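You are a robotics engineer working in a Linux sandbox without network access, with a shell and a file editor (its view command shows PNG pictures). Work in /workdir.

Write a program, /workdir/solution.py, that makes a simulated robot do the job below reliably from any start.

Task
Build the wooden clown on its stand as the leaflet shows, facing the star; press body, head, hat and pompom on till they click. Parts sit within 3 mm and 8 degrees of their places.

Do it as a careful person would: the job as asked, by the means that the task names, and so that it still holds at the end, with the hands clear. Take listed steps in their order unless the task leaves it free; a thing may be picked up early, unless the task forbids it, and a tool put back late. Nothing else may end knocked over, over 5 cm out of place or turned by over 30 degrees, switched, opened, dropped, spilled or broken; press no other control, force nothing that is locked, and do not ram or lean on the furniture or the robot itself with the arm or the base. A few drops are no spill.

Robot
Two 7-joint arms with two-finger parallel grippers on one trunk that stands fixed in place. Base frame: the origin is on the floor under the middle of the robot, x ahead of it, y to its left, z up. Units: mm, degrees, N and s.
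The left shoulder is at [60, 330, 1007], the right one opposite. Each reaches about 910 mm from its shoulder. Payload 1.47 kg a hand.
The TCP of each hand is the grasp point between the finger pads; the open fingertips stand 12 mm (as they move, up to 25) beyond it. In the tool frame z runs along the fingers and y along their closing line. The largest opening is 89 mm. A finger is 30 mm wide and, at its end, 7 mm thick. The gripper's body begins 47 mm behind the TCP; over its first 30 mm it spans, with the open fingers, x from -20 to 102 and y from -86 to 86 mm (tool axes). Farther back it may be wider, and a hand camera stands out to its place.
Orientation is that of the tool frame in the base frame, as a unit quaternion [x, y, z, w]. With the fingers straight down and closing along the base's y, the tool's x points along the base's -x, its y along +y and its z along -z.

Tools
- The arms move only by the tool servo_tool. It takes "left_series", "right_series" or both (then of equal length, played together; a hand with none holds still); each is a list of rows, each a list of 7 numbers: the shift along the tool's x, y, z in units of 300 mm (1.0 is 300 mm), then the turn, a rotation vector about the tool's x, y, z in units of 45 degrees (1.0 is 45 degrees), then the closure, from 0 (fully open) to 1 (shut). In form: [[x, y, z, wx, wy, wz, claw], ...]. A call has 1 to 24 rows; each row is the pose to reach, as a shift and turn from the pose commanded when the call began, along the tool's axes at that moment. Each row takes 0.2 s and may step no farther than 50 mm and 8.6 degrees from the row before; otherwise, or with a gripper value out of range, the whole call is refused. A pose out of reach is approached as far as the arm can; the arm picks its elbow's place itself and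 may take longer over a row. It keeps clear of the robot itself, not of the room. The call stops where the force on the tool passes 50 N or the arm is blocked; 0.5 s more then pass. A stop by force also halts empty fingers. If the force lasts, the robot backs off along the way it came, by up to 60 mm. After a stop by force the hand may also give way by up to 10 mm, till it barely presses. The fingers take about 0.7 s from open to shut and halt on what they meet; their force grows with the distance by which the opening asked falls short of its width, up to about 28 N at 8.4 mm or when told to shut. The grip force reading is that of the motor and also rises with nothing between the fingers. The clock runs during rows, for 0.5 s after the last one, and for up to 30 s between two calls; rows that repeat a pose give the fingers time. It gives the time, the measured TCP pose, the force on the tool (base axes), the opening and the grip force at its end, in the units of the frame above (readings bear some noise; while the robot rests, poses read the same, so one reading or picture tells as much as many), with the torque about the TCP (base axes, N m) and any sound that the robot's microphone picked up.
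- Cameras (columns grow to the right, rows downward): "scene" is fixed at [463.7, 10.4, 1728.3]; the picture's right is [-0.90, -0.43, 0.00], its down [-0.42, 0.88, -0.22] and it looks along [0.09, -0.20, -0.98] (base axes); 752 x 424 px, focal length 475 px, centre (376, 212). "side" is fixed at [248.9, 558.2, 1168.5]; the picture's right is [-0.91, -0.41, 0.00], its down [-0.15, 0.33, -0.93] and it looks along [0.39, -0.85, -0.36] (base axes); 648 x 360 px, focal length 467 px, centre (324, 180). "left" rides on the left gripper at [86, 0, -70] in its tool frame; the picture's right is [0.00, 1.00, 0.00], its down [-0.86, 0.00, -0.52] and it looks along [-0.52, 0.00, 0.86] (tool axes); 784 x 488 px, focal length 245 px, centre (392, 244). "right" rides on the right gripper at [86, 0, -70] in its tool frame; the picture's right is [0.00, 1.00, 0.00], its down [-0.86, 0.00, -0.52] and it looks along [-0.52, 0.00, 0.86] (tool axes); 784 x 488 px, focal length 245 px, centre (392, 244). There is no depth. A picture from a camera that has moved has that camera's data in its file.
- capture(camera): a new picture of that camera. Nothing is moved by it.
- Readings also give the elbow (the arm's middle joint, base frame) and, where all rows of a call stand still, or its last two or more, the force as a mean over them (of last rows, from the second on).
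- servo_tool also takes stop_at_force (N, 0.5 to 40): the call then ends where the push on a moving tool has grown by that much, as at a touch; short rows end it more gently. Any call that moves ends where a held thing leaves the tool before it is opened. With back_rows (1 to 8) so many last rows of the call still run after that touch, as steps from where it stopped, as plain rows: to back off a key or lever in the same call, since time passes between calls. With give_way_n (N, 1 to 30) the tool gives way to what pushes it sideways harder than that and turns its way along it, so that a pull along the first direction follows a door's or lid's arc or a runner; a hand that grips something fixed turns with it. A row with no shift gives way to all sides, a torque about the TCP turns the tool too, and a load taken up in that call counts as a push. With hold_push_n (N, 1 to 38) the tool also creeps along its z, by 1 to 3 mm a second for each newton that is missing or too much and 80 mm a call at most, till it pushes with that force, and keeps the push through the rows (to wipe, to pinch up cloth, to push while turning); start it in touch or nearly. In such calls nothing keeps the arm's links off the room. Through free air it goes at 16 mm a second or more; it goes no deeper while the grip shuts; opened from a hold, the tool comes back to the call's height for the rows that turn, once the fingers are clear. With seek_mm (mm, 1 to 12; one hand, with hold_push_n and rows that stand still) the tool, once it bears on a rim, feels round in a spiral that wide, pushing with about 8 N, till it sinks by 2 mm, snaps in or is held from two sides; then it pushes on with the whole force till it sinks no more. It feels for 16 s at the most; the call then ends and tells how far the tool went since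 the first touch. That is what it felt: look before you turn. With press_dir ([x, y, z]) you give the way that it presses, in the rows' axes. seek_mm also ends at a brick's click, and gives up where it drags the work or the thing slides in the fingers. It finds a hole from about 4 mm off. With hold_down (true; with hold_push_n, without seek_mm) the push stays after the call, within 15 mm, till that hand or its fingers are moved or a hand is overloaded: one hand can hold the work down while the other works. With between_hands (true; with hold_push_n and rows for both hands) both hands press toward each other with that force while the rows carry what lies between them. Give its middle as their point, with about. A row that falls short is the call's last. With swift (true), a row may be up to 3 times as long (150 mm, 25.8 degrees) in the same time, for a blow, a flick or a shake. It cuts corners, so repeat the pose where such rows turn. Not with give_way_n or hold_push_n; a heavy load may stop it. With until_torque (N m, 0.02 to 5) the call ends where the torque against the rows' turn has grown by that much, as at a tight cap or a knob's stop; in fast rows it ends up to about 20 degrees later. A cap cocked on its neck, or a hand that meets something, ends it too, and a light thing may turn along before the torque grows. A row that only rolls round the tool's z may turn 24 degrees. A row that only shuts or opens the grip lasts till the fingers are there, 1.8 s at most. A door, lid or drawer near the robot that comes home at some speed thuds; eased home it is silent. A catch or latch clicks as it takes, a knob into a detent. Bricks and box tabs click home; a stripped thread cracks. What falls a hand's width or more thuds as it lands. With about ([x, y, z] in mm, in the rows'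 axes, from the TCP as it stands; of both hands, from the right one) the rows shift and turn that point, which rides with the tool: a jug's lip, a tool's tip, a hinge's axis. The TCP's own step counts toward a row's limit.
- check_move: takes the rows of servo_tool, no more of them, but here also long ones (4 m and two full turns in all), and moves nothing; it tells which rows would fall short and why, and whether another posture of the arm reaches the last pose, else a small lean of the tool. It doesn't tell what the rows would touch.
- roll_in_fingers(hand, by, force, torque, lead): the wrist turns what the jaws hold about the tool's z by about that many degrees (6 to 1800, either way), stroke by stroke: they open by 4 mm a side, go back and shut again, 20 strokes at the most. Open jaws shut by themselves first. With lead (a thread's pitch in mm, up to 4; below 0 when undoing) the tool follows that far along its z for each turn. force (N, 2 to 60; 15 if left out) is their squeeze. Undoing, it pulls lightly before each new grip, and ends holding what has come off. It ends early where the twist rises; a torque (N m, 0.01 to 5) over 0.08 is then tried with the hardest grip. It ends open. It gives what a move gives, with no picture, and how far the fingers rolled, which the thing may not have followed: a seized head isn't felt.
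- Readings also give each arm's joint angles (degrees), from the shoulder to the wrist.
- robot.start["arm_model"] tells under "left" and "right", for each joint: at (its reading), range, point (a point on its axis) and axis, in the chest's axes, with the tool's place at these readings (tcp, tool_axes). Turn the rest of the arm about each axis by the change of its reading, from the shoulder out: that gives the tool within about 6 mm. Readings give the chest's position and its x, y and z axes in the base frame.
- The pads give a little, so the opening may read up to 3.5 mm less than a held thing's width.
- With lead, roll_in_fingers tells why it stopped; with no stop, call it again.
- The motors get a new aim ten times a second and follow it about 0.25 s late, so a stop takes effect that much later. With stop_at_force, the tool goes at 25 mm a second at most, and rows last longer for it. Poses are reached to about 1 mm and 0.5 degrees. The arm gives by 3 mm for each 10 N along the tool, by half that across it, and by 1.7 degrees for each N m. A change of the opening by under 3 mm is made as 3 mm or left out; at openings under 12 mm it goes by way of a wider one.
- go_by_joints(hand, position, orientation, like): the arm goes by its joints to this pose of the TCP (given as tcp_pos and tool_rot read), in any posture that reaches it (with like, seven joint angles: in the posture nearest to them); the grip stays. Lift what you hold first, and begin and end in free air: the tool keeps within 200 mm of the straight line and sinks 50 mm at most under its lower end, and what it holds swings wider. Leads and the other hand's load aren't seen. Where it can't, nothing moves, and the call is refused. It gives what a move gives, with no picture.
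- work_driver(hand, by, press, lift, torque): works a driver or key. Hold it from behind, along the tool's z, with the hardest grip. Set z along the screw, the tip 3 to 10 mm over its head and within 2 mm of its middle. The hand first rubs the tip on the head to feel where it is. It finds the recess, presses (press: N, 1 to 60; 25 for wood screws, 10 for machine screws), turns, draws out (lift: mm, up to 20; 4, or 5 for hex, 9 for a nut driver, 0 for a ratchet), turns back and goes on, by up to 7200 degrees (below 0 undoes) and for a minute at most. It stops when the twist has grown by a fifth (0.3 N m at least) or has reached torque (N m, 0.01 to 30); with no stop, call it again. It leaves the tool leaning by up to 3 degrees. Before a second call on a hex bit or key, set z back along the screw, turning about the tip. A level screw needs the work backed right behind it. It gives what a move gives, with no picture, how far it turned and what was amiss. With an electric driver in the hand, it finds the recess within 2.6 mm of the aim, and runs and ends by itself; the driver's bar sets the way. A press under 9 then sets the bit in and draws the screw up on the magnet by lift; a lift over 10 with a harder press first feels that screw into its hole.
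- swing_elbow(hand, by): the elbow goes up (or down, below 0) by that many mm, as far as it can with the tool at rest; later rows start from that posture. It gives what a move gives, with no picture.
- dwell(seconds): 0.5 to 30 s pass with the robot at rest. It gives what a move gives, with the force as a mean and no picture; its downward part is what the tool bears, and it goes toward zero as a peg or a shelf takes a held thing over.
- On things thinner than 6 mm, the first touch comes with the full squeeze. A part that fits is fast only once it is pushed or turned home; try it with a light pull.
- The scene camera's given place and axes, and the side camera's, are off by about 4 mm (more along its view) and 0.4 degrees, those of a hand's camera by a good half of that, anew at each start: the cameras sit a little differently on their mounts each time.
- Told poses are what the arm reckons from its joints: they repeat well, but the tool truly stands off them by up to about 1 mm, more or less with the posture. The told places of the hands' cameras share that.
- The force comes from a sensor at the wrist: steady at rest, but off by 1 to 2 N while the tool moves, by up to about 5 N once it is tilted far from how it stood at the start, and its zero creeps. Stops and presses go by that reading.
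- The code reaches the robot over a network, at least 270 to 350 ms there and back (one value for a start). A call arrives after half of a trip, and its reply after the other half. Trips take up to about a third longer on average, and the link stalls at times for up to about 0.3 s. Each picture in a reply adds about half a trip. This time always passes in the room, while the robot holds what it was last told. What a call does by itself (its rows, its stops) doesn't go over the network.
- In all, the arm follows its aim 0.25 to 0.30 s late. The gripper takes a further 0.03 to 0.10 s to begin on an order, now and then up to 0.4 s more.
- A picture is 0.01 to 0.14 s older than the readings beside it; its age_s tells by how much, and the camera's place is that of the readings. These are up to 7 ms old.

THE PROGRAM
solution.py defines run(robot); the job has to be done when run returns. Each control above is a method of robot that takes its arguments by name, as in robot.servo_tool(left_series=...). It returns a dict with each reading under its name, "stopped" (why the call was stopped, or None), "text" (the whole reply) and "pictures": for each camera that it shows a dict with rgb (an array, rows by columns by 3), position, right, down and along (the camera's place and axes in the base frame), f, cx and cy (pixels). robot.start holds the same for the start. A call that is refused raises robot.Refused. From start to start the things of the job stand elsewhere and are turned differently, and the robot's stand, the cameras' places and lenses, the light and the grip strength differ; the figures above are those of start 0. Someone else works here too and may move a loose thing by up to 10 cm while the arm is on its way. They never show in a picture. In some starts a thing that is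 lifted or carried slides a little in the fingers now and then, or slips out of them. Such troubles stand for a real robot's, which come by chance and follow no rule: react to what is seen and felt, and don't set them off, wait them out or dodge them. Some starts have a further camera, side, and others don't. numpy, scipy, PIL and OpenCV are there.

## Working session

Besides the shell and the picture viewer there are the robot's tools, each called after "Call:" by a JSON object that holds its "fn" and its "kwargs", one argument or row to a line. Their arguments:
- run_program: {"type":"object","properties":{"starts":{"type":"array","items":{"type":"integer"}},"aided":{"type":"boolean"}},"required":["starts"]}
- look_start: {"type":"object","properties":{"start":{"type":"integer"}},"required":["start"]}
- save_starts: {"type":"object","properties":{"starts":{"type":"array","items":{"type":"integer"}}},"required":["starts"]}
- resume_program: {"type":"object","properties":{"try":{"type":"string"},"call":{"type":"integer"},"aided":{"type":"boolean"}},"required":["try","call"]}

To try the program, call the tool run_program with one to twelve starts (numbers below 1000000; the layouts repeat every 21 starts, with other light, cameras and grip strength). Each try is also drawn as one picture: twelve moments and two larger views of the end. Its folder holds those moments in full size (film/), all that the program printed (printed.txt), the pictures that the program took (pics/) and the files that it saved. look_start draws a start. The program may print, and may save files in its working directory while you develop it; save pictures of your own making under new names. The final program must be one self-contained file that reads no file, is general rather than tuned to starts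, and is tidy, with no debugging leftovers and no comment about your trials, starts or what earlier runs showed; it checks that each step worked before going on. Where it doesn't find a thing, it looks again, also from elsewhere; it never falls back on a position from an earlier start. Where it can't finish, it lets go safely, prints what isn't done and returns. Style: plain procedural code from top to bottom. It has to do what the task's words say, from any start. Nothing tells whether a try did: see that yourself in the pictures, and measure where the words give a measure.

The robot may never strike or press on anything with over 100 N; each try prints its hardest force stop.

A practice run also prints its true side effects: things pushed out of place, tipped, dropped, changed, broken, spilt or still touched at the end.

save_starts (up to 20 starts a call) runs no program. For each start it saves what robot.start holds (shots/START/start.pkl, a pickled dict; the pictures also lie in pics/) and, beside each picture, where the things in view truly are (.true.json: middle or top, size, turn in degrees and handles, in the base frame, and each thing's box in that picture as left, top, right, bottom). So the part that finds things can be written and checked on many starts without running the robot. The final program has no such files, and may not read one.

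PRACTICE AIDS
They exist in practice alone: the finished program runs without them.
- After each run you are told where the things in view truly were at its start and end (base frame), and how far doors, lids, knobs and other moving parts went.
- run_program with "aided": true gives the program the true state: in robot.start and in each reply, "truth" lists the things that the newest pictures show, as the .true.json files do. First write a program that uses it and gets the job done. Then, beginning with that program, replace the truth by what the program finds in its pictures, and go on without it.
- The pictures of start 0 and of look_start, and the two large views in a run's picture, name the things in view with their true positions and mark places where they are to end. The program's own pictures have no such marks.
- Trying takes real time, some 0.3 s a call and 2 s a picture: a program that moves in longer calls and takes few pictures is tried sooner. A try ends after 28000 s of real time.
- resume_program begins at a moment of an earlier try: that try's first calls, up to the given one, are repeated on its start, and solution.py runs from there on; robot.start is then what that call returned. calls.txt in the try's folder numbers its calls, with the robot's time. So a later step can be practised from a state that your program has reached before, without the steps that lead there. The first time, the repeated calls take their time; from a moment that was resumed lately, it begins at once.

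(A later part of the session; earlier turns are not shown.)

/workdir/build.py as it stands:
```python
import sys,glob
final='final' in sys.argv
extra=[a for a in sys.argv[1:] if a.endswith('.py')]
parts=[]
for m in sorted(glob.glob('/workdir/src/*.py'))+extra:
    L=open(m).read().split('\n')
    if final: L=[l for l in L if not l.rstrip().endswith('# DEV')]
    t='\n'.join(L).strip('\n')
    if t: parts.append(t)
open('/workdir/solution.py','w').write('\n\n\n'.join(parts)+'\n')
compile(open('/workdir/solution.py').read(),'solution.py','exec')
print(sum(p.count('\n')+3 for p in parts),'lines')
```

Call:
{"fn": "run_program", "kwargs": {
  "starts": [205,206,207,208,209,210,211,212,213,214,215,216]
}}

```text
start 205: the program ran to its end; ended at 1931 s after 1145 calls; force stops 0; side effects: none; picture: runs/056_start205/film.png
truly, at the start (base frame, mm): doll stand middle [697.0, -9.0, 777.0], turned -94.0 degrees; clown shoe middle [540.0, 28.0, 747.0], turned -29.0 degrees; ankle frill middle [810.0, 207.0, 744.0], turned -77.0 degrees; striped leg bead middle [551.0, -54.0, 752.0], turned -32.0 degrees; clown arm middle [746.0, -33.0, 751.0], turned -92.0 degrees; clown shoe middle [734.0, -120.0, 747.0], turned -157.0 degrees; ankle frill middle [645.0, -347.0, 744.0], turned 74.0 degrees; striped leg bead middle [563.0, 206.0, 752.0], turned -29.0 degrees; clown arm middle [800.0, -183.0, 748.0], turned -21.0 degrees; neck ruff middle [767.0, -210.0, 744.0], turned 103.0 degrees; yarn hair ring middle [644.0, -246.0, 744.0], turned -81.0 degrees; wooden balloon middle [725.0, 117.0, 801.0], turned -90.0 degrees; clown body middle [758.0, -343.0, 759.0], turned -49.0 degrees; clown head middle [639.0, -107.0, 756.0], turned 50.0 degrees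; clown hat middle [540.0, -123.0, 756.0], turned 13.0 degrees; pompom middle [574.0, -305.0, 748.0], turned 149.0 degrees
truly, at the end (base frame, mm): doll stand middle [695.0, -8.0, 777.0], turned -95.0 degrees; clown shoe middle [687.0, 7.0, 760.0], turned -93.0 degrees; ankle frill middle [694.0, -24.0, 771.0], turned -108.0 degrees; striped leg bead middle [696.0, 6.0, 787.0], turned -11.0 degrees; clown arm middle [693.0, -46.0, 840.0], turned -92.0 degrees; clown shoe middle [684.0, -22.0, 760.0], turned -95.0 degrees; ankle frill middle [697.0, 6.0, 771.0], turned 179.0 degrees; striped leg bead middle [694.0, -24.0, 787.0], turned 0.0 degrees; clown arm middle [698.0, 29.0, 840.0], turned 87.0 degrees; neck ruff middle [695.0, -8.0, 857.0], turned 146.0 degrees; yarn hair ring middle [695.0, -8.0, 905.0], turned -1.0 degrees; wooden balloon middle [716.0, -53.0, 800.0], turned 20.0 degrees; clown body middle [695.0, -8.0, 837.0], turned -95.0 degrees; clown head middle [692.0, -8.0, 891.0], turned -94.0 degrees; clown hat middle [695.0, -7.0, 926.0], turned -2.0 degrees; pompom middle [695.0, -7.0, 943.0], turned -132.0 degrees
the body slipped out of the right hand
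the arm slipped out of the left hand
the head slipped out of the left hand
the hair is not where it was
the clown is built

start 206: the program ran to its end; ended at 2156 s after 1221 calls; force stops 0; side effects: none; picture: runs/056_start206/film.png
truly, at the start (base frame, mm): doll stand middle [700.0, -45.0, 777.0], turned -90.0 degrees; clown shoe middle [610.0, -250.0, 747.0], turned -44.0 degrees; ankle frill middle [803.0, -79.0, 744.0], turned -38.0 degrees; striped leg bead middle [570.0, 214.0, 752.0], turned 0.0 degrees; clown arm middle [780.0, 76.0, 745.0], turned -27.0 degrees; clown shoe middle [648.0, -194.0, 747.0], turned -111.0 degrees; ankle frill middle [587.0, -82.0, 744.0], turned -11.0 degrees; striped leg bead middle [792.0, 4.0, 752.0], turned 10.0 degrees; clown arm middle [544.0, 4.0, 752.0], turned -138.0 degrees; neck ruff middle [533.0, -169.0, 744.0], turned -109.0 degrees; yarn hair ring middle [748.0, -162.0, 744.0], turned 138.0 degrees; wooden balloon middle [725.0, 117.0, 801.0], turned -90.0 degrees; clown body middle [589.0, -341.0, 759.0], turned 6.0 degrees; clown head middle [686.0, -332.0, 756.0], turned -136.0 degrees; clown hat middle [517.0, -243.0, 756.0], turned -70.0 degrees; pompom middle [727.0, 55.0, 748.0], turned -21.0 degrees
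truly, at the end (base frame, mm): doll stand middle [700.0, -47.0, 777.0], turned -91.0 degrees; clown shoe middle [691.0, -62.0, 760.0], turned -91.0 degrees; ankle frill middle [701.0, -32.0, 771.0], turned 88.0 degrees; striped leg bead middle [701.0, -32.0, 787.0], turned 16.0 degrees; clown arm middle [699.0, -85.0, 840.0], turned -93.0 degrees; clown shoe middle [691.0, -32.0, 760.0], turned -90.0 degrees; ankle frill middle [700.0, -62.0, 771.0], turned 132.0 degrees; striped leg bead middle [701.0, -62.0, 787.0], turned 44.0 degrees; clown arm middle [701.0, -10.0, 840.0], turned 91.0 degrees; neck ruff middle [700.0, -48.0, 857.0], turned -21.0 degrees; yarn hair ring middle [700.0, -47.0, 905.0], turned 95.0 degrees; wooden balloon middle [731.0, -91.0, 800.0], turned -2.0 degrees; clown body middle [700.0, -47.0, 837.0], turned -91.0 degrees; clown head middle [698.0, -47.0, 891.0], turned -90.0 degrees; clown hat middle [700.0, -47.0, 926.0], turned 120.0 degrees; pompom middle [701.0, -47.0, 943.0], turned -14.0 degrees
the frill slipped out of the right hand
the arm has slid in the fingers
the ruff slipped out of the right hand
the head has slid in the fingers
the clown is built

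start 207: the program ran to its end; ended at 1990 s after 1137 calls; force stops 0; side effects: none; picture: runs/056_start207/film.png
truly, at the start (base frame, mm): doll stand middle [672.0, -6.0, 777.0], turned -96.0 degrees; clown shoe middle [704.0, -259.0, 747.0], turned 84.0 degrees; ankle frill middle [529.0, -69.0, 744.0], turned 40.0 degrees; striped leg bead middle [582.0, -52.0, 752.0], turned 17.0 degrees; clown arm middle [648.0, 221.0, 745.0], turned 169.0 degrees; clown shoe middle [793.0, 151.0, 747.0], turned 73.0 degrees; ankle frill middle [757.0, -61.0, 744.0], turned 99.0 degrees; striped leg bead middle [665.0, -117.0, 752.0], turned -91.0 degrees; clown arm middle [759.0, -4.0, 745.0], turned -18.0 degrees; neck ruff middle [570.0, -140.0, 744.0], turned 11.0 degrees; yarn hair ring middle [760.0, -144.0, 744.0], turned -125.0 degrees; wooden balloon middle [725.0, 117.0, 801.0], turned -90.0 degrees; clown body middle [607.0, -223.0, 759.0], turned 94.0 degrees; clown head middle [674.0, -381.0, 756.0], turned -157.0 degrees; clown hat middle [615.0, -332.0, 756.0], turned 68.0 degrees; pompom middle [540.0, 13.0, 748.0], turned -135.0 degrees
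truly, at the end (base frame, mm): doll stand middle [671.0, -5.0, 777.0], turned -96.0 degrees; clown shoe middle [659.0, -18.0, 760.0], turned -95.0 degrees; ankle frill middle [673.0, 10.0, 771.0], turned -33.0 degrees; striped leg bead middle [673.0, 10.0, 787.0], turned 73.0 degrees; clown arm middle [668.0, -42.0, 840.0], turned -93.0 degrees; clown shoe middle [663.0, 11.0, 760.0], turned -96.0 degrees; ankle frill middle [669.0, -19.0, 771.0], turned 50.0 degrees; striped leg bead middle [670.0, -20.0, 787.0], turned -143.0 degrees; clown arm middle [676.0, 33.0, 840.0], turned 83.0 degrees; neck ruff middle [671.0, -5.0, 857.0], turned 44.0 degrees; yarn hair ring middle [671.0, -5.0, 905.0], turned -120.0 degrees; wooden balloon middle [694.0, -46.0, 800.0], turned 28.0 degrees; clown body middle [671.0, -5.0, 837.0], turned -96.0 degrees; clown head middle [668.0, -5.0, 891.0], turned -96.0 degrees; clown hat middle [671.0, -5.0, 926.0], turned -99.0 degrees; pompom middle [671.0, -5.0, 943.0], turned 165.0 degrees
the arm slipped out of the right hand
the arm missed its peg
the arm has slid in the fingers
the head has slid in the fingers
the clown is built

start 208: the program ran to its end; ended at 2040 s after 1215 calls; force stops 0; side effects: none; picture: runs/056_start208/film.png
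truly, at the start (base frame, mm): doll stand middle [756.0, 7.0, 777.0], turned 45.0 degrees; clown shoe middle [667.0, -113.0, 747.0], turned -119.0 degrees; ankle frill middle [645.0, -61.0, 744.0], turned -110.0 degrees; striped leg bead middle [603.0, -11.0, 752.0], turned -124.0 degrees; clown arm middle [844.0, 162.0, 751.0], turned 102.0 degrees; clown shoe middle [631.0, -176.0, 747.0], turned -101.0 degrees; ankle frill middle [532.0, 47.0, 744.0], turned -51.0 degrees; striped leg bead middle [567.0, 181.0, 752.0], turned 113.0 degrees; clown arm middle [524.0, -235.0, 745.0], turned -51.0 degrees; neck ruff middle [585.0, -78.0, 744.0], turned 92.0 degrees; yarn hair ring middle [742.0, -211.0, 744.0], turned -34.0 degrees; wooden balloon middle [725.0, 117.0, 801.0], turned -90.0 degrees; clown body middle [688.0, -367.0, 759.0], turned 127.0 degrees; clown head middle [644.0, -238.0, 756.0], turned 52.0 degrees; clown hat middle [740.0, -140.0, 756.0], turned 129.0 degrees; pompom middle [551.0, -13.0, 748.0], turned -109.0 degrees
truly, at the end (base frame, mm): doll stand middle [755.0, 8.0, 777.0], turned 44.0 degrees; clown shoe middle [752.0, -9.0, 760.0], turned 45.0 degrees; ankle frill middle [744.0, -3.0, 771.0], turned -46.0 degrees; striped leg bead middle [744.0, -2.0, 787.0], turned -15.0 degrees; clown arm middle [782.0, 34.0, 840.0], turned 43.0 degrees; clown shoe middle [773.0, 11.0, 760.0], turned 45.0 degrees; ankle frill middle [766.0, 19.0, 771.0], turned 29.0 degrees; striped leg bead middle [765.0, 18.0, 787.0], turned 83.0 degrees; clown arm middle [729.0, -19.0, 840.0], turned -133.0 degrees; neck ruff middle [755.0, 8.0, 857.0], turned -178.0 degrees; yarn hair ring middle [756.0, 7.0, 905.0], turned -19.0 degrees; wooden balloon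 middle [768.0, 60.0, 800.0], turned -157.0 degrees; clown body middle [755.0, 8.0, 837.0], turned 45.0 degrees; clown head middle [757.0, 6.0, 891.0], turned 45.0 degrees; clown hat middle [756.0, 8.0, 926.0], turned -140.0 degrees; pompom middle [756.0, 8.0, 943.0], turned -10.0 degrees
the arm is not seen in the left hand
the clown is built

start 209: the program ran to its end; ended at 1770 s after 1063 calls; force stops 0; side effects: none; picture: runs/056_start209/film.png
truly, at the start (base frame, mm): doll stand middle [703.0, -6.0, 777.0], turned -180.0 degrees; clown shoe middle [692.0, -290.0, 747.0], turned 58.0 degrees; ankle frill middle [613.0, -188.0, 744.0], turned 169.0 degrees; striped leg bead middle [682.0, 182.0, 752.0], turned 55.0 degrees; clown arm middle [605.0, 187.0, 745.0], turned 75.0 degrees; clown shoe middle [646.0, -366.0, 747.0], turned -6.0 degrees; ankle frill middle [678.0, -100.0, 744.0], turned 98.0 degrees; striped leg bead middle [804.0, 134.0, 752.0], turned -25.0 degrees; clown arm middle [790.0, 33.0, 750.0], turned -28.0 degrees; neck ruff middle [558.0, 28.0, 744.0], turned 19.0 degrees; yarn hair ring middle [740.0, -118.0, 744.0], turned -171.0 degrees; wooden balloon middle [725.0, 117.0, 801.0], turned -90.0 degrees; clown body middle [580.0, -67.0, 759.0], turned -147.0 degrees; clown head middle [762.0, -182.0, 756.0], turned 32.0 degrees; clown hat middle [583.0, -279.0, 756.0], turned 169.0 degrees; pompom middle [663.0, -164.0, 748.0], turned 103.0 degrees
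truly, at the end (base frame, mm): doll stand middle [703.0, -6.0, 777.0], turned 179.0 degrees; clown shoe middle [689.0, 4.0, 760.0], turned 178.0 degrees; ankle frill middle [688.0, -6.0, 771.0], turned -154.0 degrees; striped leg bead middle [718.0, -7.0, 787.0], turned 47.0 degrees; clown arm middle [741.0, -6.0, 840.0], turned 0.0 degrees; clown shoe middle [719.0, 4.0, 760.0], turned 178.0 degrees; ankle frill middle [719.0, -7.0, 771.0], turned -4.0 degrees; striped leg bead middle [689.0, -6.0, 787.0], turned 47.0 degrees; clown arm middle [666.0, -5.0, 840.0], turned 177.0 degrees; neck ruff middle [703.0, -6.0, 857.0], turned 27.0 degrees; yarn hair ring middle [704.0, -6.0, 905.0], turned -77.0 degrees; wooden balloon middle [660.0, -30.0, 800.0], turned -44.0 degrees; clown body middle [703.0, -6.0, 837.0], turned 179.0 degrees; clown head middle [704.0, -3.0, 891.0], turned 180.0 degrees; clown hat middle [704.0, -6.0, 926.0], turned -122.0 degrees; pompom middle [704.0, -6.0, 943.0], turned 72.0 degrees
the arm missed its peg
the clown is built

start 210: the program ran to its end; ended at 1551 s after 932 calls; force stops 0; side effects: none; picture: runs/056_start210/film.png
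truly, at the start (base frame, mm): doll stand middle [660.0, -175.0, 777.0], turned -168.0 degrees; clown shoe middle [775.0, -90.0, 747.0], turned 135.0 degrees; ankle frill middle [559.0, -165.0, 744.0], turned 176.0 degrees; striped leg bead middle [650.0, 77.0, 752.0], turned -154.0 degrees; clown arm middle [504.0, -75.0, 745.0], turned -81.0 degrees; clown shoe middle [739.0, -407.0, 747.0], turned 143.0 degrees; ankle frill middle [565.0, -252.0, 744.0], turned 79.0 degrees; striped leg bead middle [513.0, -242.0, 752.0], turned -79.0 degrees; clown arm middle [568.0, 100.0, 745.0], turned 151.0 degrees; neck ruff middle [546.0, -413.0, 744.0], turned -92.0 degrees; yarn hair ring middle [740.0, -287.0, 744.0], turned -79.0 degrees; wooden balloon middle [725.0, 17.0, 801.0], turned -90.0 degrees; clown body middle [677.0, -62.0, 759.0], turned 81.0 degrees; clown head middle [631.0, -269.0, 756.0], turned 119.0 degrees; clown hat middle [541.0, -330.0, 756.0], turned 13.0 degrees; pompom middle [663.0, -442.0, 748.0], turned -4.0 degrees
truly, at the end (base frame, mm): doll stand middle [661.0, -174.0, 777.0], turned -167.0 degrees; clown shoe middle [645.0, -168.0, 760.0], turned -167.0 degrees; ankle frill middle [647.0, -177.0, 771.0], turned -135.0 degrees; striped leg bead middle [675.0, -171.0, 787.0], turned 144.0 degrees; clown arm middle [624.0, -182.0, 840.0], turned -168.0 degrees; clown shoe middle [674.0, -161.0, 760.0], turned -169.0 degrees; ankle frill middle [676.0, -171.0, 771.0], turned 36.0 degrees; striped leg bead middle [646.0, -178.0, 787.0], turned -134.0 degrees; clown arm middle [698.0, -166.0, 840.0], turned 13.0 degrees; neck ruff middle [661.0, -174.0, 857.0], turned -14.0 degrees; yarn hair ring middle [661.0, -175.0, 905.0],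 turned -95.0 degrees; wooden balloon middle [625.0, -215.0, 800.0], turned -2.0 degrees; clown body middle [661.0, -174.0, 837.0], turned -167.0 degrees; clown head middle [661.0, -171.0, 891.0], turned -167.0 degrees; clown hat middle [662.0, -174.0, 926.0], turned 148.0 degrees; pompom middle [662.0, -174.0, 943.0], turned 165.0 degrees
the hair has slid in the fingers
the clown is built

start 211: the program ran to its end; ended at 1705 s after 1050 calls; force stops 0; side effects: none; picture: runs/056_start211/film.png
truly, at the start (base frame, mm): doll stand middle [677.0, -168.0, 777.0], turned -107.0 degrees; clown shoe middle [760.0, -48.0, 747.0], turned -97.0 degrees; ankle frill middle [784.0, -197.0, 744.0], turned 35.0 degrees; striped leg bead middle [535.0, -209.0, 752.0], turned 138.0 degrees; clown arm middle [537.0, -249.0, 752.0], turned -148.0 degrees; clown shoe middle [581.0, -70.0, 747.0], turned 67.0 degrees; ankle frill middle [698.0, -68.0, 744.0], turned 155.0 degrees; striped leg bead middle [561.0, 91.0, 752.0], turned -44.0 degrees; clown arm middle [676.0, -383.0, 750.0], turned -13.0 degrees; neck ruff middle [534.0, -343.0, 744.0], turned 154.0 degrees; yarn hair ring middle [777.0, -475.0, 744.0], turned -125.0 degrees; wooden balloon middle [725.0, 17.0, 801.0], turned -90.0 degrees; clown body middle [672.0, -472.0, 759.0], turned 106.0 degrees; clown head middle [775.0, -343.0, 756.0], turned -22.0 degrees; clown hat middle [605.0, -387.0, 756.0], turned 151.0 degrees; pompom middle [654.0, -292.0, 748.0], turned 61.0 degrees
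truly, at the end (base frame, mm): doll stand middle [676.0, -168.0, 777.0], turned -107.0 degrees; clown shoe middle [671.0, -151.0, 760.0], turned -107.0 degrees; ankle frill middle [681.0, -154.0, 771.0], turned 43.0 degrees; striped leg bead middle [681.0, -153.0, 787.0], turned 87.0 degrees; clown arm middle [666.0, -204.0, 840.0], turned -107.0 degrees; clown shoe middle [662.0, -179.0, 760.0], turned -109.0 degrees; ankle frill middle [672.0, -183.0, 771.0], turned -88.0 degrees; striped leg bead middle [672.0, -182.0, 787.0], turned -44.0 degrees; clown arm middle [689.0, -132.0, 840.0], turned 70.0 degrees; neck ruff middle [676.0, -168.0, 857.0], turned -75.0 degrees; yarn hair ring middle [676.0, -167.0, 905.0], turned -42.0 degrees; wooden balloon middle [690.0, -220.0, 800.0], turned 23.0 degrees; clown body middle [676.0, -168.0, 837.0], turned -107.0 degrees; clown head middle [674.0, -167.0, 891.0], turned -107.0 degrees; clown hat middle [677.0, -167.0, 926.0], turned -89.0 degrees; pompom middle [677.0, -167.0, 943.0], turned 92.0 degrees
the shoe has slid in the fingers
the arm has slid in the fingers
the clown is built

start 212: the program ran to its end; ended at 1630 s after 1011 calls; force stops 0; side effects: none; picture: runs/056_start212/film.png
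truly, at the start (base frame, mm): doll stand middle [680.0, -122.0, 777.0], turned -96.0 degrees; clown shoe middle [568.0, 151.0, 747.0], turned 13.0 degrees; ankle frill middle [528.0, -79.0, 744.0], turned 133.0 degrees; striped leg bead middle [815.0, 58.0, 752.0], turned -47.0 degrees; clown arm middle [615.0, -28.0, 750.0], turned 7.0 degrees; clown shoe middle [545.0, -156.0, 747.0], turned -36.0 degrees; ankle frill middle [582.0, -44.0, 744.0], turned 42.0 degrees; striped leg bead middle [682.0, -5.0, 752.0], turned -60.0 degrees; clown arm middle [726.0, -37.0, 750.0], turned -46.0 degrees; neck ruff middle [578.0, -306.0, 744.0], turned -85.0 degrees; yarn hair ring middle [585.0, -232.0, 744.0], turned -106.0 degrees; wooden balloon middle [725.0, 67.0, 801.0], turned -90.0 degrees; clown body middle [758.0, -255.0, 759.0], turned 90.0 degrees; clown head middle [713.0, -326.0, 756.0], turned 66.0 degrees; clown hat middle [548.0, -388.0, 756.0], turned 32.0 degrees; pompom middle [648.0, 124.0, 748.0], turned 103.0 degrees
truly, at the end (base frame, mm): doll stand middle [681.0, -121.0, 777.0], turned -96.0 degrees; clown shoe middle [673.0, -105.0, 760.0], turned -96.0 degrees; ankle frill middle [680.0, -137.0, 771.0], turned 19.0 degrees; striped leg bead middle [680.0, -136.0, 787.0], turned -17.0 degrees; clown arm middle [686.0, -84.0, 840.0], turned 82.0 degrees; clown shoe middle [669.0, -135.0, 760.0], turned -97.0 degrees; ankle frill middle [683.0, -107.0, 771.0], turned -54.0 degrees; striped leg bead middle [683.0, -106.0, 787.0], turned -107.0 degrees; clown arm middle [678.0, -159.0, 840.0], turned -96.0 degrees; neck ruff middle [681.0, -121.0, 857.0], turned 63.0 degrees; yarn hair ring middle [681.0, -121.0, 905.0], turned -59.0 degrees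; wooden balloon middle [709.0, -163.0, 800.0], turned 29.0 degrees; clown body middle [681.0, -121.0, 837.0], turned -96.0 degrees; clown head middle [678.0, -121.0, 891.0], turned -96.0 degrees; clown hat middle [681.0, -121.0, 926.0], turned -148.0 degrees; pompom middle [681.0, -121.0, 943.0], turned 54.0 degrees
the arm has slid in the fingers
the hair is not where it was
the clown is built

start 213: the program ran to its end; ended at 1969 s after 1141 calls; force stops 0; side effects: none; picture: runs/056_start213/film.png
truly, at the start (base frame, mm): doll stand middle [700.0, -95.0, 777.0], turned -90.0 degrees; clown shoe middle [631.0, -101.0, 747.0], turned 0.0 degrees; ankle frill middle [499.0, -104.0, 744.0], turned 89.0 degrees; striped leg bead middle [550.0, -195.0, 752.0], turned 173.0 degrees; clown arm middle [573.0, 175.0, 745.0], turned 116.0 degrees; clown shoe middle [777.0, 5.0, 747.0], turned 13.0 degrees; ankle frill middle [790.0, -111.0, 744.0], turned 124.0 degrees; striped leg bead middle [698.0, -230.0, 752.0], turned 25.0 degrees; clown arm middle [610.0, 106.0, 747.0], turned -3.0 degrees; neck ruff middle [688.0, -403.0, 744.0], turned -39.0 degrees; yarn hair ring middle [759.0, -294.0, 744.0], turned -136.0 degrees; wooden balloon middle [725.0, 67.0, 801.0], turned -90.0 degrees; clown body middle [571.0, -117.0, 759.0], turned 178.0 degrees; clown head middle [776.0, -229.0, 756.0], turned -41.0 degrees; clown hat middle [616.0, -296.0, 756.0], turned -162.0 degrees; pompom middle [764.0, -372.0, 748.0], turned 48.0 degrees
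truly, at the end (base frame, mm): doll stand middle [726.0, -132.0, 777.0], turned -89.0 degrees; clown shoe middle [716.0, -148.0, 760.0], turned -89.0 degrees; ankle frill middle [726.0, -148.0, 771.0], turned -152.0 degrees; striped leg bead middle [726.0, -117.0, 787.0], turned 147.0 degrees; clown arm middle [727.0, -95.0, 840.0], turned 87.0 degrees; clown shoe middle [716.0, -117.0, 760.0], turned -87.0 degrees; ankle frill middle [726.0, -117.0, 771.0], turned -152.0 degrees; striped leg bead middle [726.0, -147.0, 787.0], turned -35.0 degrees; clown arm middle [727.0, -170.0, 840.0], turned -88.0 degrees; neck ruff middle [726.0, -132.0, 857.0], turned 104.0 degrees; yarn hair ring middle [726.0, -132.0, 905.0], turned -95.0 degrees; wooden balloon middle [758.0, -174.0, 800.0], turned 14.0 degrees; clown body middle [726.0, -132.0, 837.0], turned -89.0 degrees; clown head middle [723.0, -132.0, 891.0], turned -89.0 degrees; clown hat middle [726.0, -132.0, 926.0], turned -111.0 degrees; pompom middle [726.0, -132.0, 943.0], turned 96.0 degrees
the stand is not where it was
the head has slid in the fingers
the head has slid in the fingers
the clown is built

start 214: the program ran to its end; ended at 1532 s after 953 calls; force stops 0; side effects: none; picture: runs/056_start214/film.png
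truly, at the start (base frame, mm): doll stand middle [698.0, -105.0, 777.0], turned 173.0 degrees; clown shoe middle [524.0, 100.0, 747.0], turned 141.0 degrees; ankle frill middle [537.0, -43.0, 744.0], turned -142.0 degrees; striped leg bead middle [692.0, 136.0, 752.0], turned -63.0 degrees; clown arm middle [759.0, 50.0, 750.0], turned -176.0 degrees; clown shoe middle [829.0, -401.0, 747.0], turned 166.0 degrees; ankle frill middle [581.0, -315.0, 744.0], turned 121.0 degrees; striped leg bead middle [569.0, 165.0, 752.0], turned 154.0 degrees; clown arm middle [636.0, -38.0, 750.0], turned 73.0 degrees; neck ruff middle [539.0, -379.0, 744.0], turned -173.0 degrees; yarn hair ring middle [551.0, -180.0, 744.0], turned 29.0 degrees; wooden balloon middle [725.0, 67.0, 801.0], turned -90.0 degrees; clown body middle [674.0, -209.0, 759.0], turned 86.0 degrees; clown head middle [765.0, -288.0, 756.0], turned -108.0 degrees; clown hat middle [658.0, -382.0, 756.0], turned -40.0 degrees; pompom middle [796.0, -59.0, 748.0], turned 101.0 degrees
truly, at the end (base frame, mm): doll stand middle [698.0, -107.0, 777.0], turned 172.0 degrees; clown shoe middle [713.0, -98.0, 760.0], turned 172.0 degrees; ankle frill middle [713.0, -109.0, 771.0], turned -125.0 degrees; striped leg bead middle [683.0, -105.0, 787.0], turned -56.0 degrees; clown arm middle [735.0, -112.0, 840.0], turned -8.0 degrees; clown shoe middle [684.0, -94.0, 760.0], turned 171.0 degrees; ankle frill middle [683.0, -105.0, 771.0], turned 175.0 degrees; striped leg bead middle [713.0, -109.0, 787.0], turned 52.0 degrees; clown arm middle [660.0, -101.0, 840.0], turned 171.0 degrees; neck ruff middle [698.0, -106.0, 857.0], turned -103.0 degrees; yarn hair ring middle [699.0, -106.0, 905.0], turned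 33.0 degrees; wooden balloon middle [652.0, -129.0, 800.0], turned -77.0 degrees; clown body middle [698.0, -107.0, 837.0], turned 173.0 degrees; clown head middle [698.0, -104.0, 891.0], turned 173.0 degrees; clown hat middle [699.0, -106.0, 926.0], turned 90.0 degrees; pompom middle [699.0, -106.0, 943.0], turned 66.0 degrees
the head has slid in the fingers
the clown is built

start 215: the program ran to its end; ended at 1754 s after 1040 calls; force stops 0; side effects: none; picture: runs/056_start215/film.png
truly, at the start (base frame, mm): doll stand middle [669.0, -18.0, 777.0], turned -80.0 degrees; clown shoe middle [545.0, -324.0, 747.0], turned 89.0 degrees; ankle frill middle [781.0, -59.0, 744.0], turned -60.0 degrees; striped leg bead middle [673.0, 180.0, 752.0], turned -120.0 degrees; clown arm middle [569.0, 57.0, 750.0], turned 125.0 degrees; clown shoe middle [797.0, -199.0, 747.0], turned 175.0 degrees; ankle frill middle [743.0, -185.0, 744.0], turned 81.0 degrees; striped leg bead middle [576.0, 176.0, 752.0], turned 77.0 degrees; clown arm middle [774.0, 105.0, 745.0], turned 171.0 degrees; neck ruff middle [613.0, -143.0, 744.0], turned 21.0 degrees; yarn hair ring middle [566.0, -216.0, 744.0], turned -176.0 degrees; wooden balloon middle [725.0, 117.0, 801.0], turned -90.0 degrees; clown body middle [643.0, -296.0, 759.0], turned -94.0 degrees; clown head middle [750.0, -292.0, 756.0], turned -152.0 degrees; clown hat middle [765.0, -110.0, 756.0], turned -74.0 degrees; pompom middle [588.0, 53.0, 748.0], turned 108.0 degrees
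truly, at the end (base frame, mm): doll stand middle [669.0, -20.0, 777.0], turned -80.0 degrees; clown shoe middle [657.0, -6.0, 760.0], turned -81.0 degrees; ankle frill middle [672.0, -34.0, 771.0], turned -133.0 degrees; striped leg bead middle [672.0, -34.0, 787.0], turned -177.0 degrees; clown arm middle [662.0, 17.0, 840.0], turned 102.0 degrees; clown shoe middle [662.0, -36.0, 760.0], turned -81.0 degrees; ankle frill middle [667.0, -5.0, 771.0], turned 147.0 degrees; striped leg bead middle [666.0, -5.0, 787.0], turned 132.0 degrees; clown arm middle [676.0, -57.0, 840.0], turned -80.0 degrees; neck ruff middle [669.0, -20.0, 857.0], turned -17.0 degrees; yarn hair ring middle [670.0, -19.0, 905.0], turned -155.0 degrees; wooden balloon middle [700.0, -61.0, 800.0], turned 24.0 degrees; clown body middle [669.0, -20.0, 837.0], turned -80.0 degrees; clown head middle [667.0, -20.0, 891.0], turned -81.0 degrees; clown hat middle [670.0, -19.0, 926.0], turned 27.0 degrees; pompom middle [670.0, -19.0, 943.0], turned 103.0 degrees
the right hand got no hold of the shoe
the clown is built

start 216: the program ran to its end; ended at 1771 s after 1012 calls; force stops 0; side effects: none; picture: runs/056_start216/film.png
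truly, at the start (base frame, mm): doll stand middle [726.0, -87.0, 777.0], turned -112.0 degrees; clown shoe middle [730.0, 54.0, 747.0], turned -53.0 degrees; ankle frill middle [539.0, 210.0, 744.0], turned -160.0 degrees; striped leg bead middle [622.0, 188.0, 752.0], turned 95.0 degrees; clown arm middle [551.0, 17.0, 751.0], turned -8.0 degrees; clown shoe middle [792.0, 56.0, 747.0], turned -134.0 degrees; ankle frill middle [599.0, -30.0, 744.0], turned -104.0 degrees; striped leg bead middle [769.0, -213.0, 752.0], turned -173.0 degrees; clown arm middle [566.0, -17.0, 752.0], turned 114.0 degrees; neck ruff middle [584.0, -174.0, 744.0], turned -121.0 degrees; yarn hair ring middle [620.0, -385.0, 744.0], turned -45.0 degrees; wooden balloon middle [725.0, 117.0, 801.0], turned -90.0 degrees; clown body middle [717.0, -344.0, 759.0], turned 173.0 degrees; clown head middle [555.0, -270.0, 756.0], turned 72.0 degrees; clown hat middle [657.0, -219.0, 756.0], turned 1.0 degrees; pompom middle [674.0, 47.0, 748.0], turned -152.0 degrees
truly, at the end (base frame, mm): doll stand middle [726.0, -90.0, 777.0], turned -113.0 degrees; clown shoe middle [711.0, -99.0, 760.0], turned -112.0 degrees; ankle frill middle [720.0, -103.0, 771.0], turned 138.0 degrees; striped leg bead middle [731.0, -76.0, 787.0], turned -176.0 degrees; clown arm middle [742.0, -55.0, 840.0], turned 63.0 degrees; clown shoe middle [723.0, -71.0, 760.0], turned -115.0 degrees; ankle frill middle [732.0, -76.0, 771.0], turned -33.0 degrees; striped leg bead middle [719.0, -103.0, 787.0], turned -176.0 degrees; clown arm middle [710.0, -124.0, 840.0], turned -115.0 degrees; neck ruff middle [726.0, -90.0, 857.0], turned 8.0 degrees; yarn hair ring middle [727.0, -90.0, 905.0], turned 40.0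 degrees; wooden balloon middle [736.0, -140.0, 801.0], turned 4.0 degrees; clown body middle [726.0, -90.0, 837.0], turned -114.0 degrees; clown head middle [724.0, -88.0, 891.0], turned -114.0 degrees; clown hat middle [727.0, -89.0, 926.0], turned 25.0 degrees; pompom middle [727.0, -89.0, 943.0], turned -111.0 degrees
the clown is built
```

```bash
cd /workdir && ./py build.py final && cmp solution.py final_056.py && echo "solution.py == final_056.py"; ls runs | tail -13; cat seats.py | head -40; for r in runs/056_*; do echo $r $(grep -c CLICK $r/log.txt) clicks; done
```

```text
3056 lines
solution.py == final_056.py
052_start203
056_start205
056_start206
056_start207
056_start208
056_start209
056_start210
056_start211
056_start212
056_start213
056_start214
056_start215
056_start216
import re,glob,sys,numpy as np,collections
D=collections.defaultdict(list)
for f in sorted(glob.glob('/workdir/runs/*/log.txt')):
    run=f.split('/')[-2]
    if not any(run.startswith(a) for a in sys.argv[1:]): continue
    tag=''
    for l in open(f):
        m=re.search(r'SEAT (\w+) side (\S+) height (\S+) tilt (\S+) spin (\S+) (.*?) TRUE (.*)',l)
        if m: D[m[1]].append((float(m[2]),float(m[3]),float(m[4]),float(m[5]),m[6],run,m[7]))
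for k,v in D.items():
    a=np.array([x[:4] for x in v])
    print(k,len(v),'side %.1f/%.1f'%(np.median(a[:,0]),np.percentile(a[:,0],95)),'height',np.percentile(a[:,1],[5,50,95]).round(1),'tilt',np.percentile(a[:,2],[50,95]).round(1),'spin',np.percentile(a[:,3],[5,50,95]).round(1),collections.Counter(x[4] for x in v).most_common())
runs/056_start205 4 clicks
runs/056_start206 4 clicks
runs/056_start207 4 clicks
runs/056_start208 4 clicks
runs/056_start209 4 clicks
runs/056_start210 4 clicks
runs/056_start211 4 clicks
runs/056_start212 4 clicks
runs/056_start213 4 clicks
runs/056_start214 4 clicks
runs/056_start215 4 clicks
runs/056_start216 4 clicks
```

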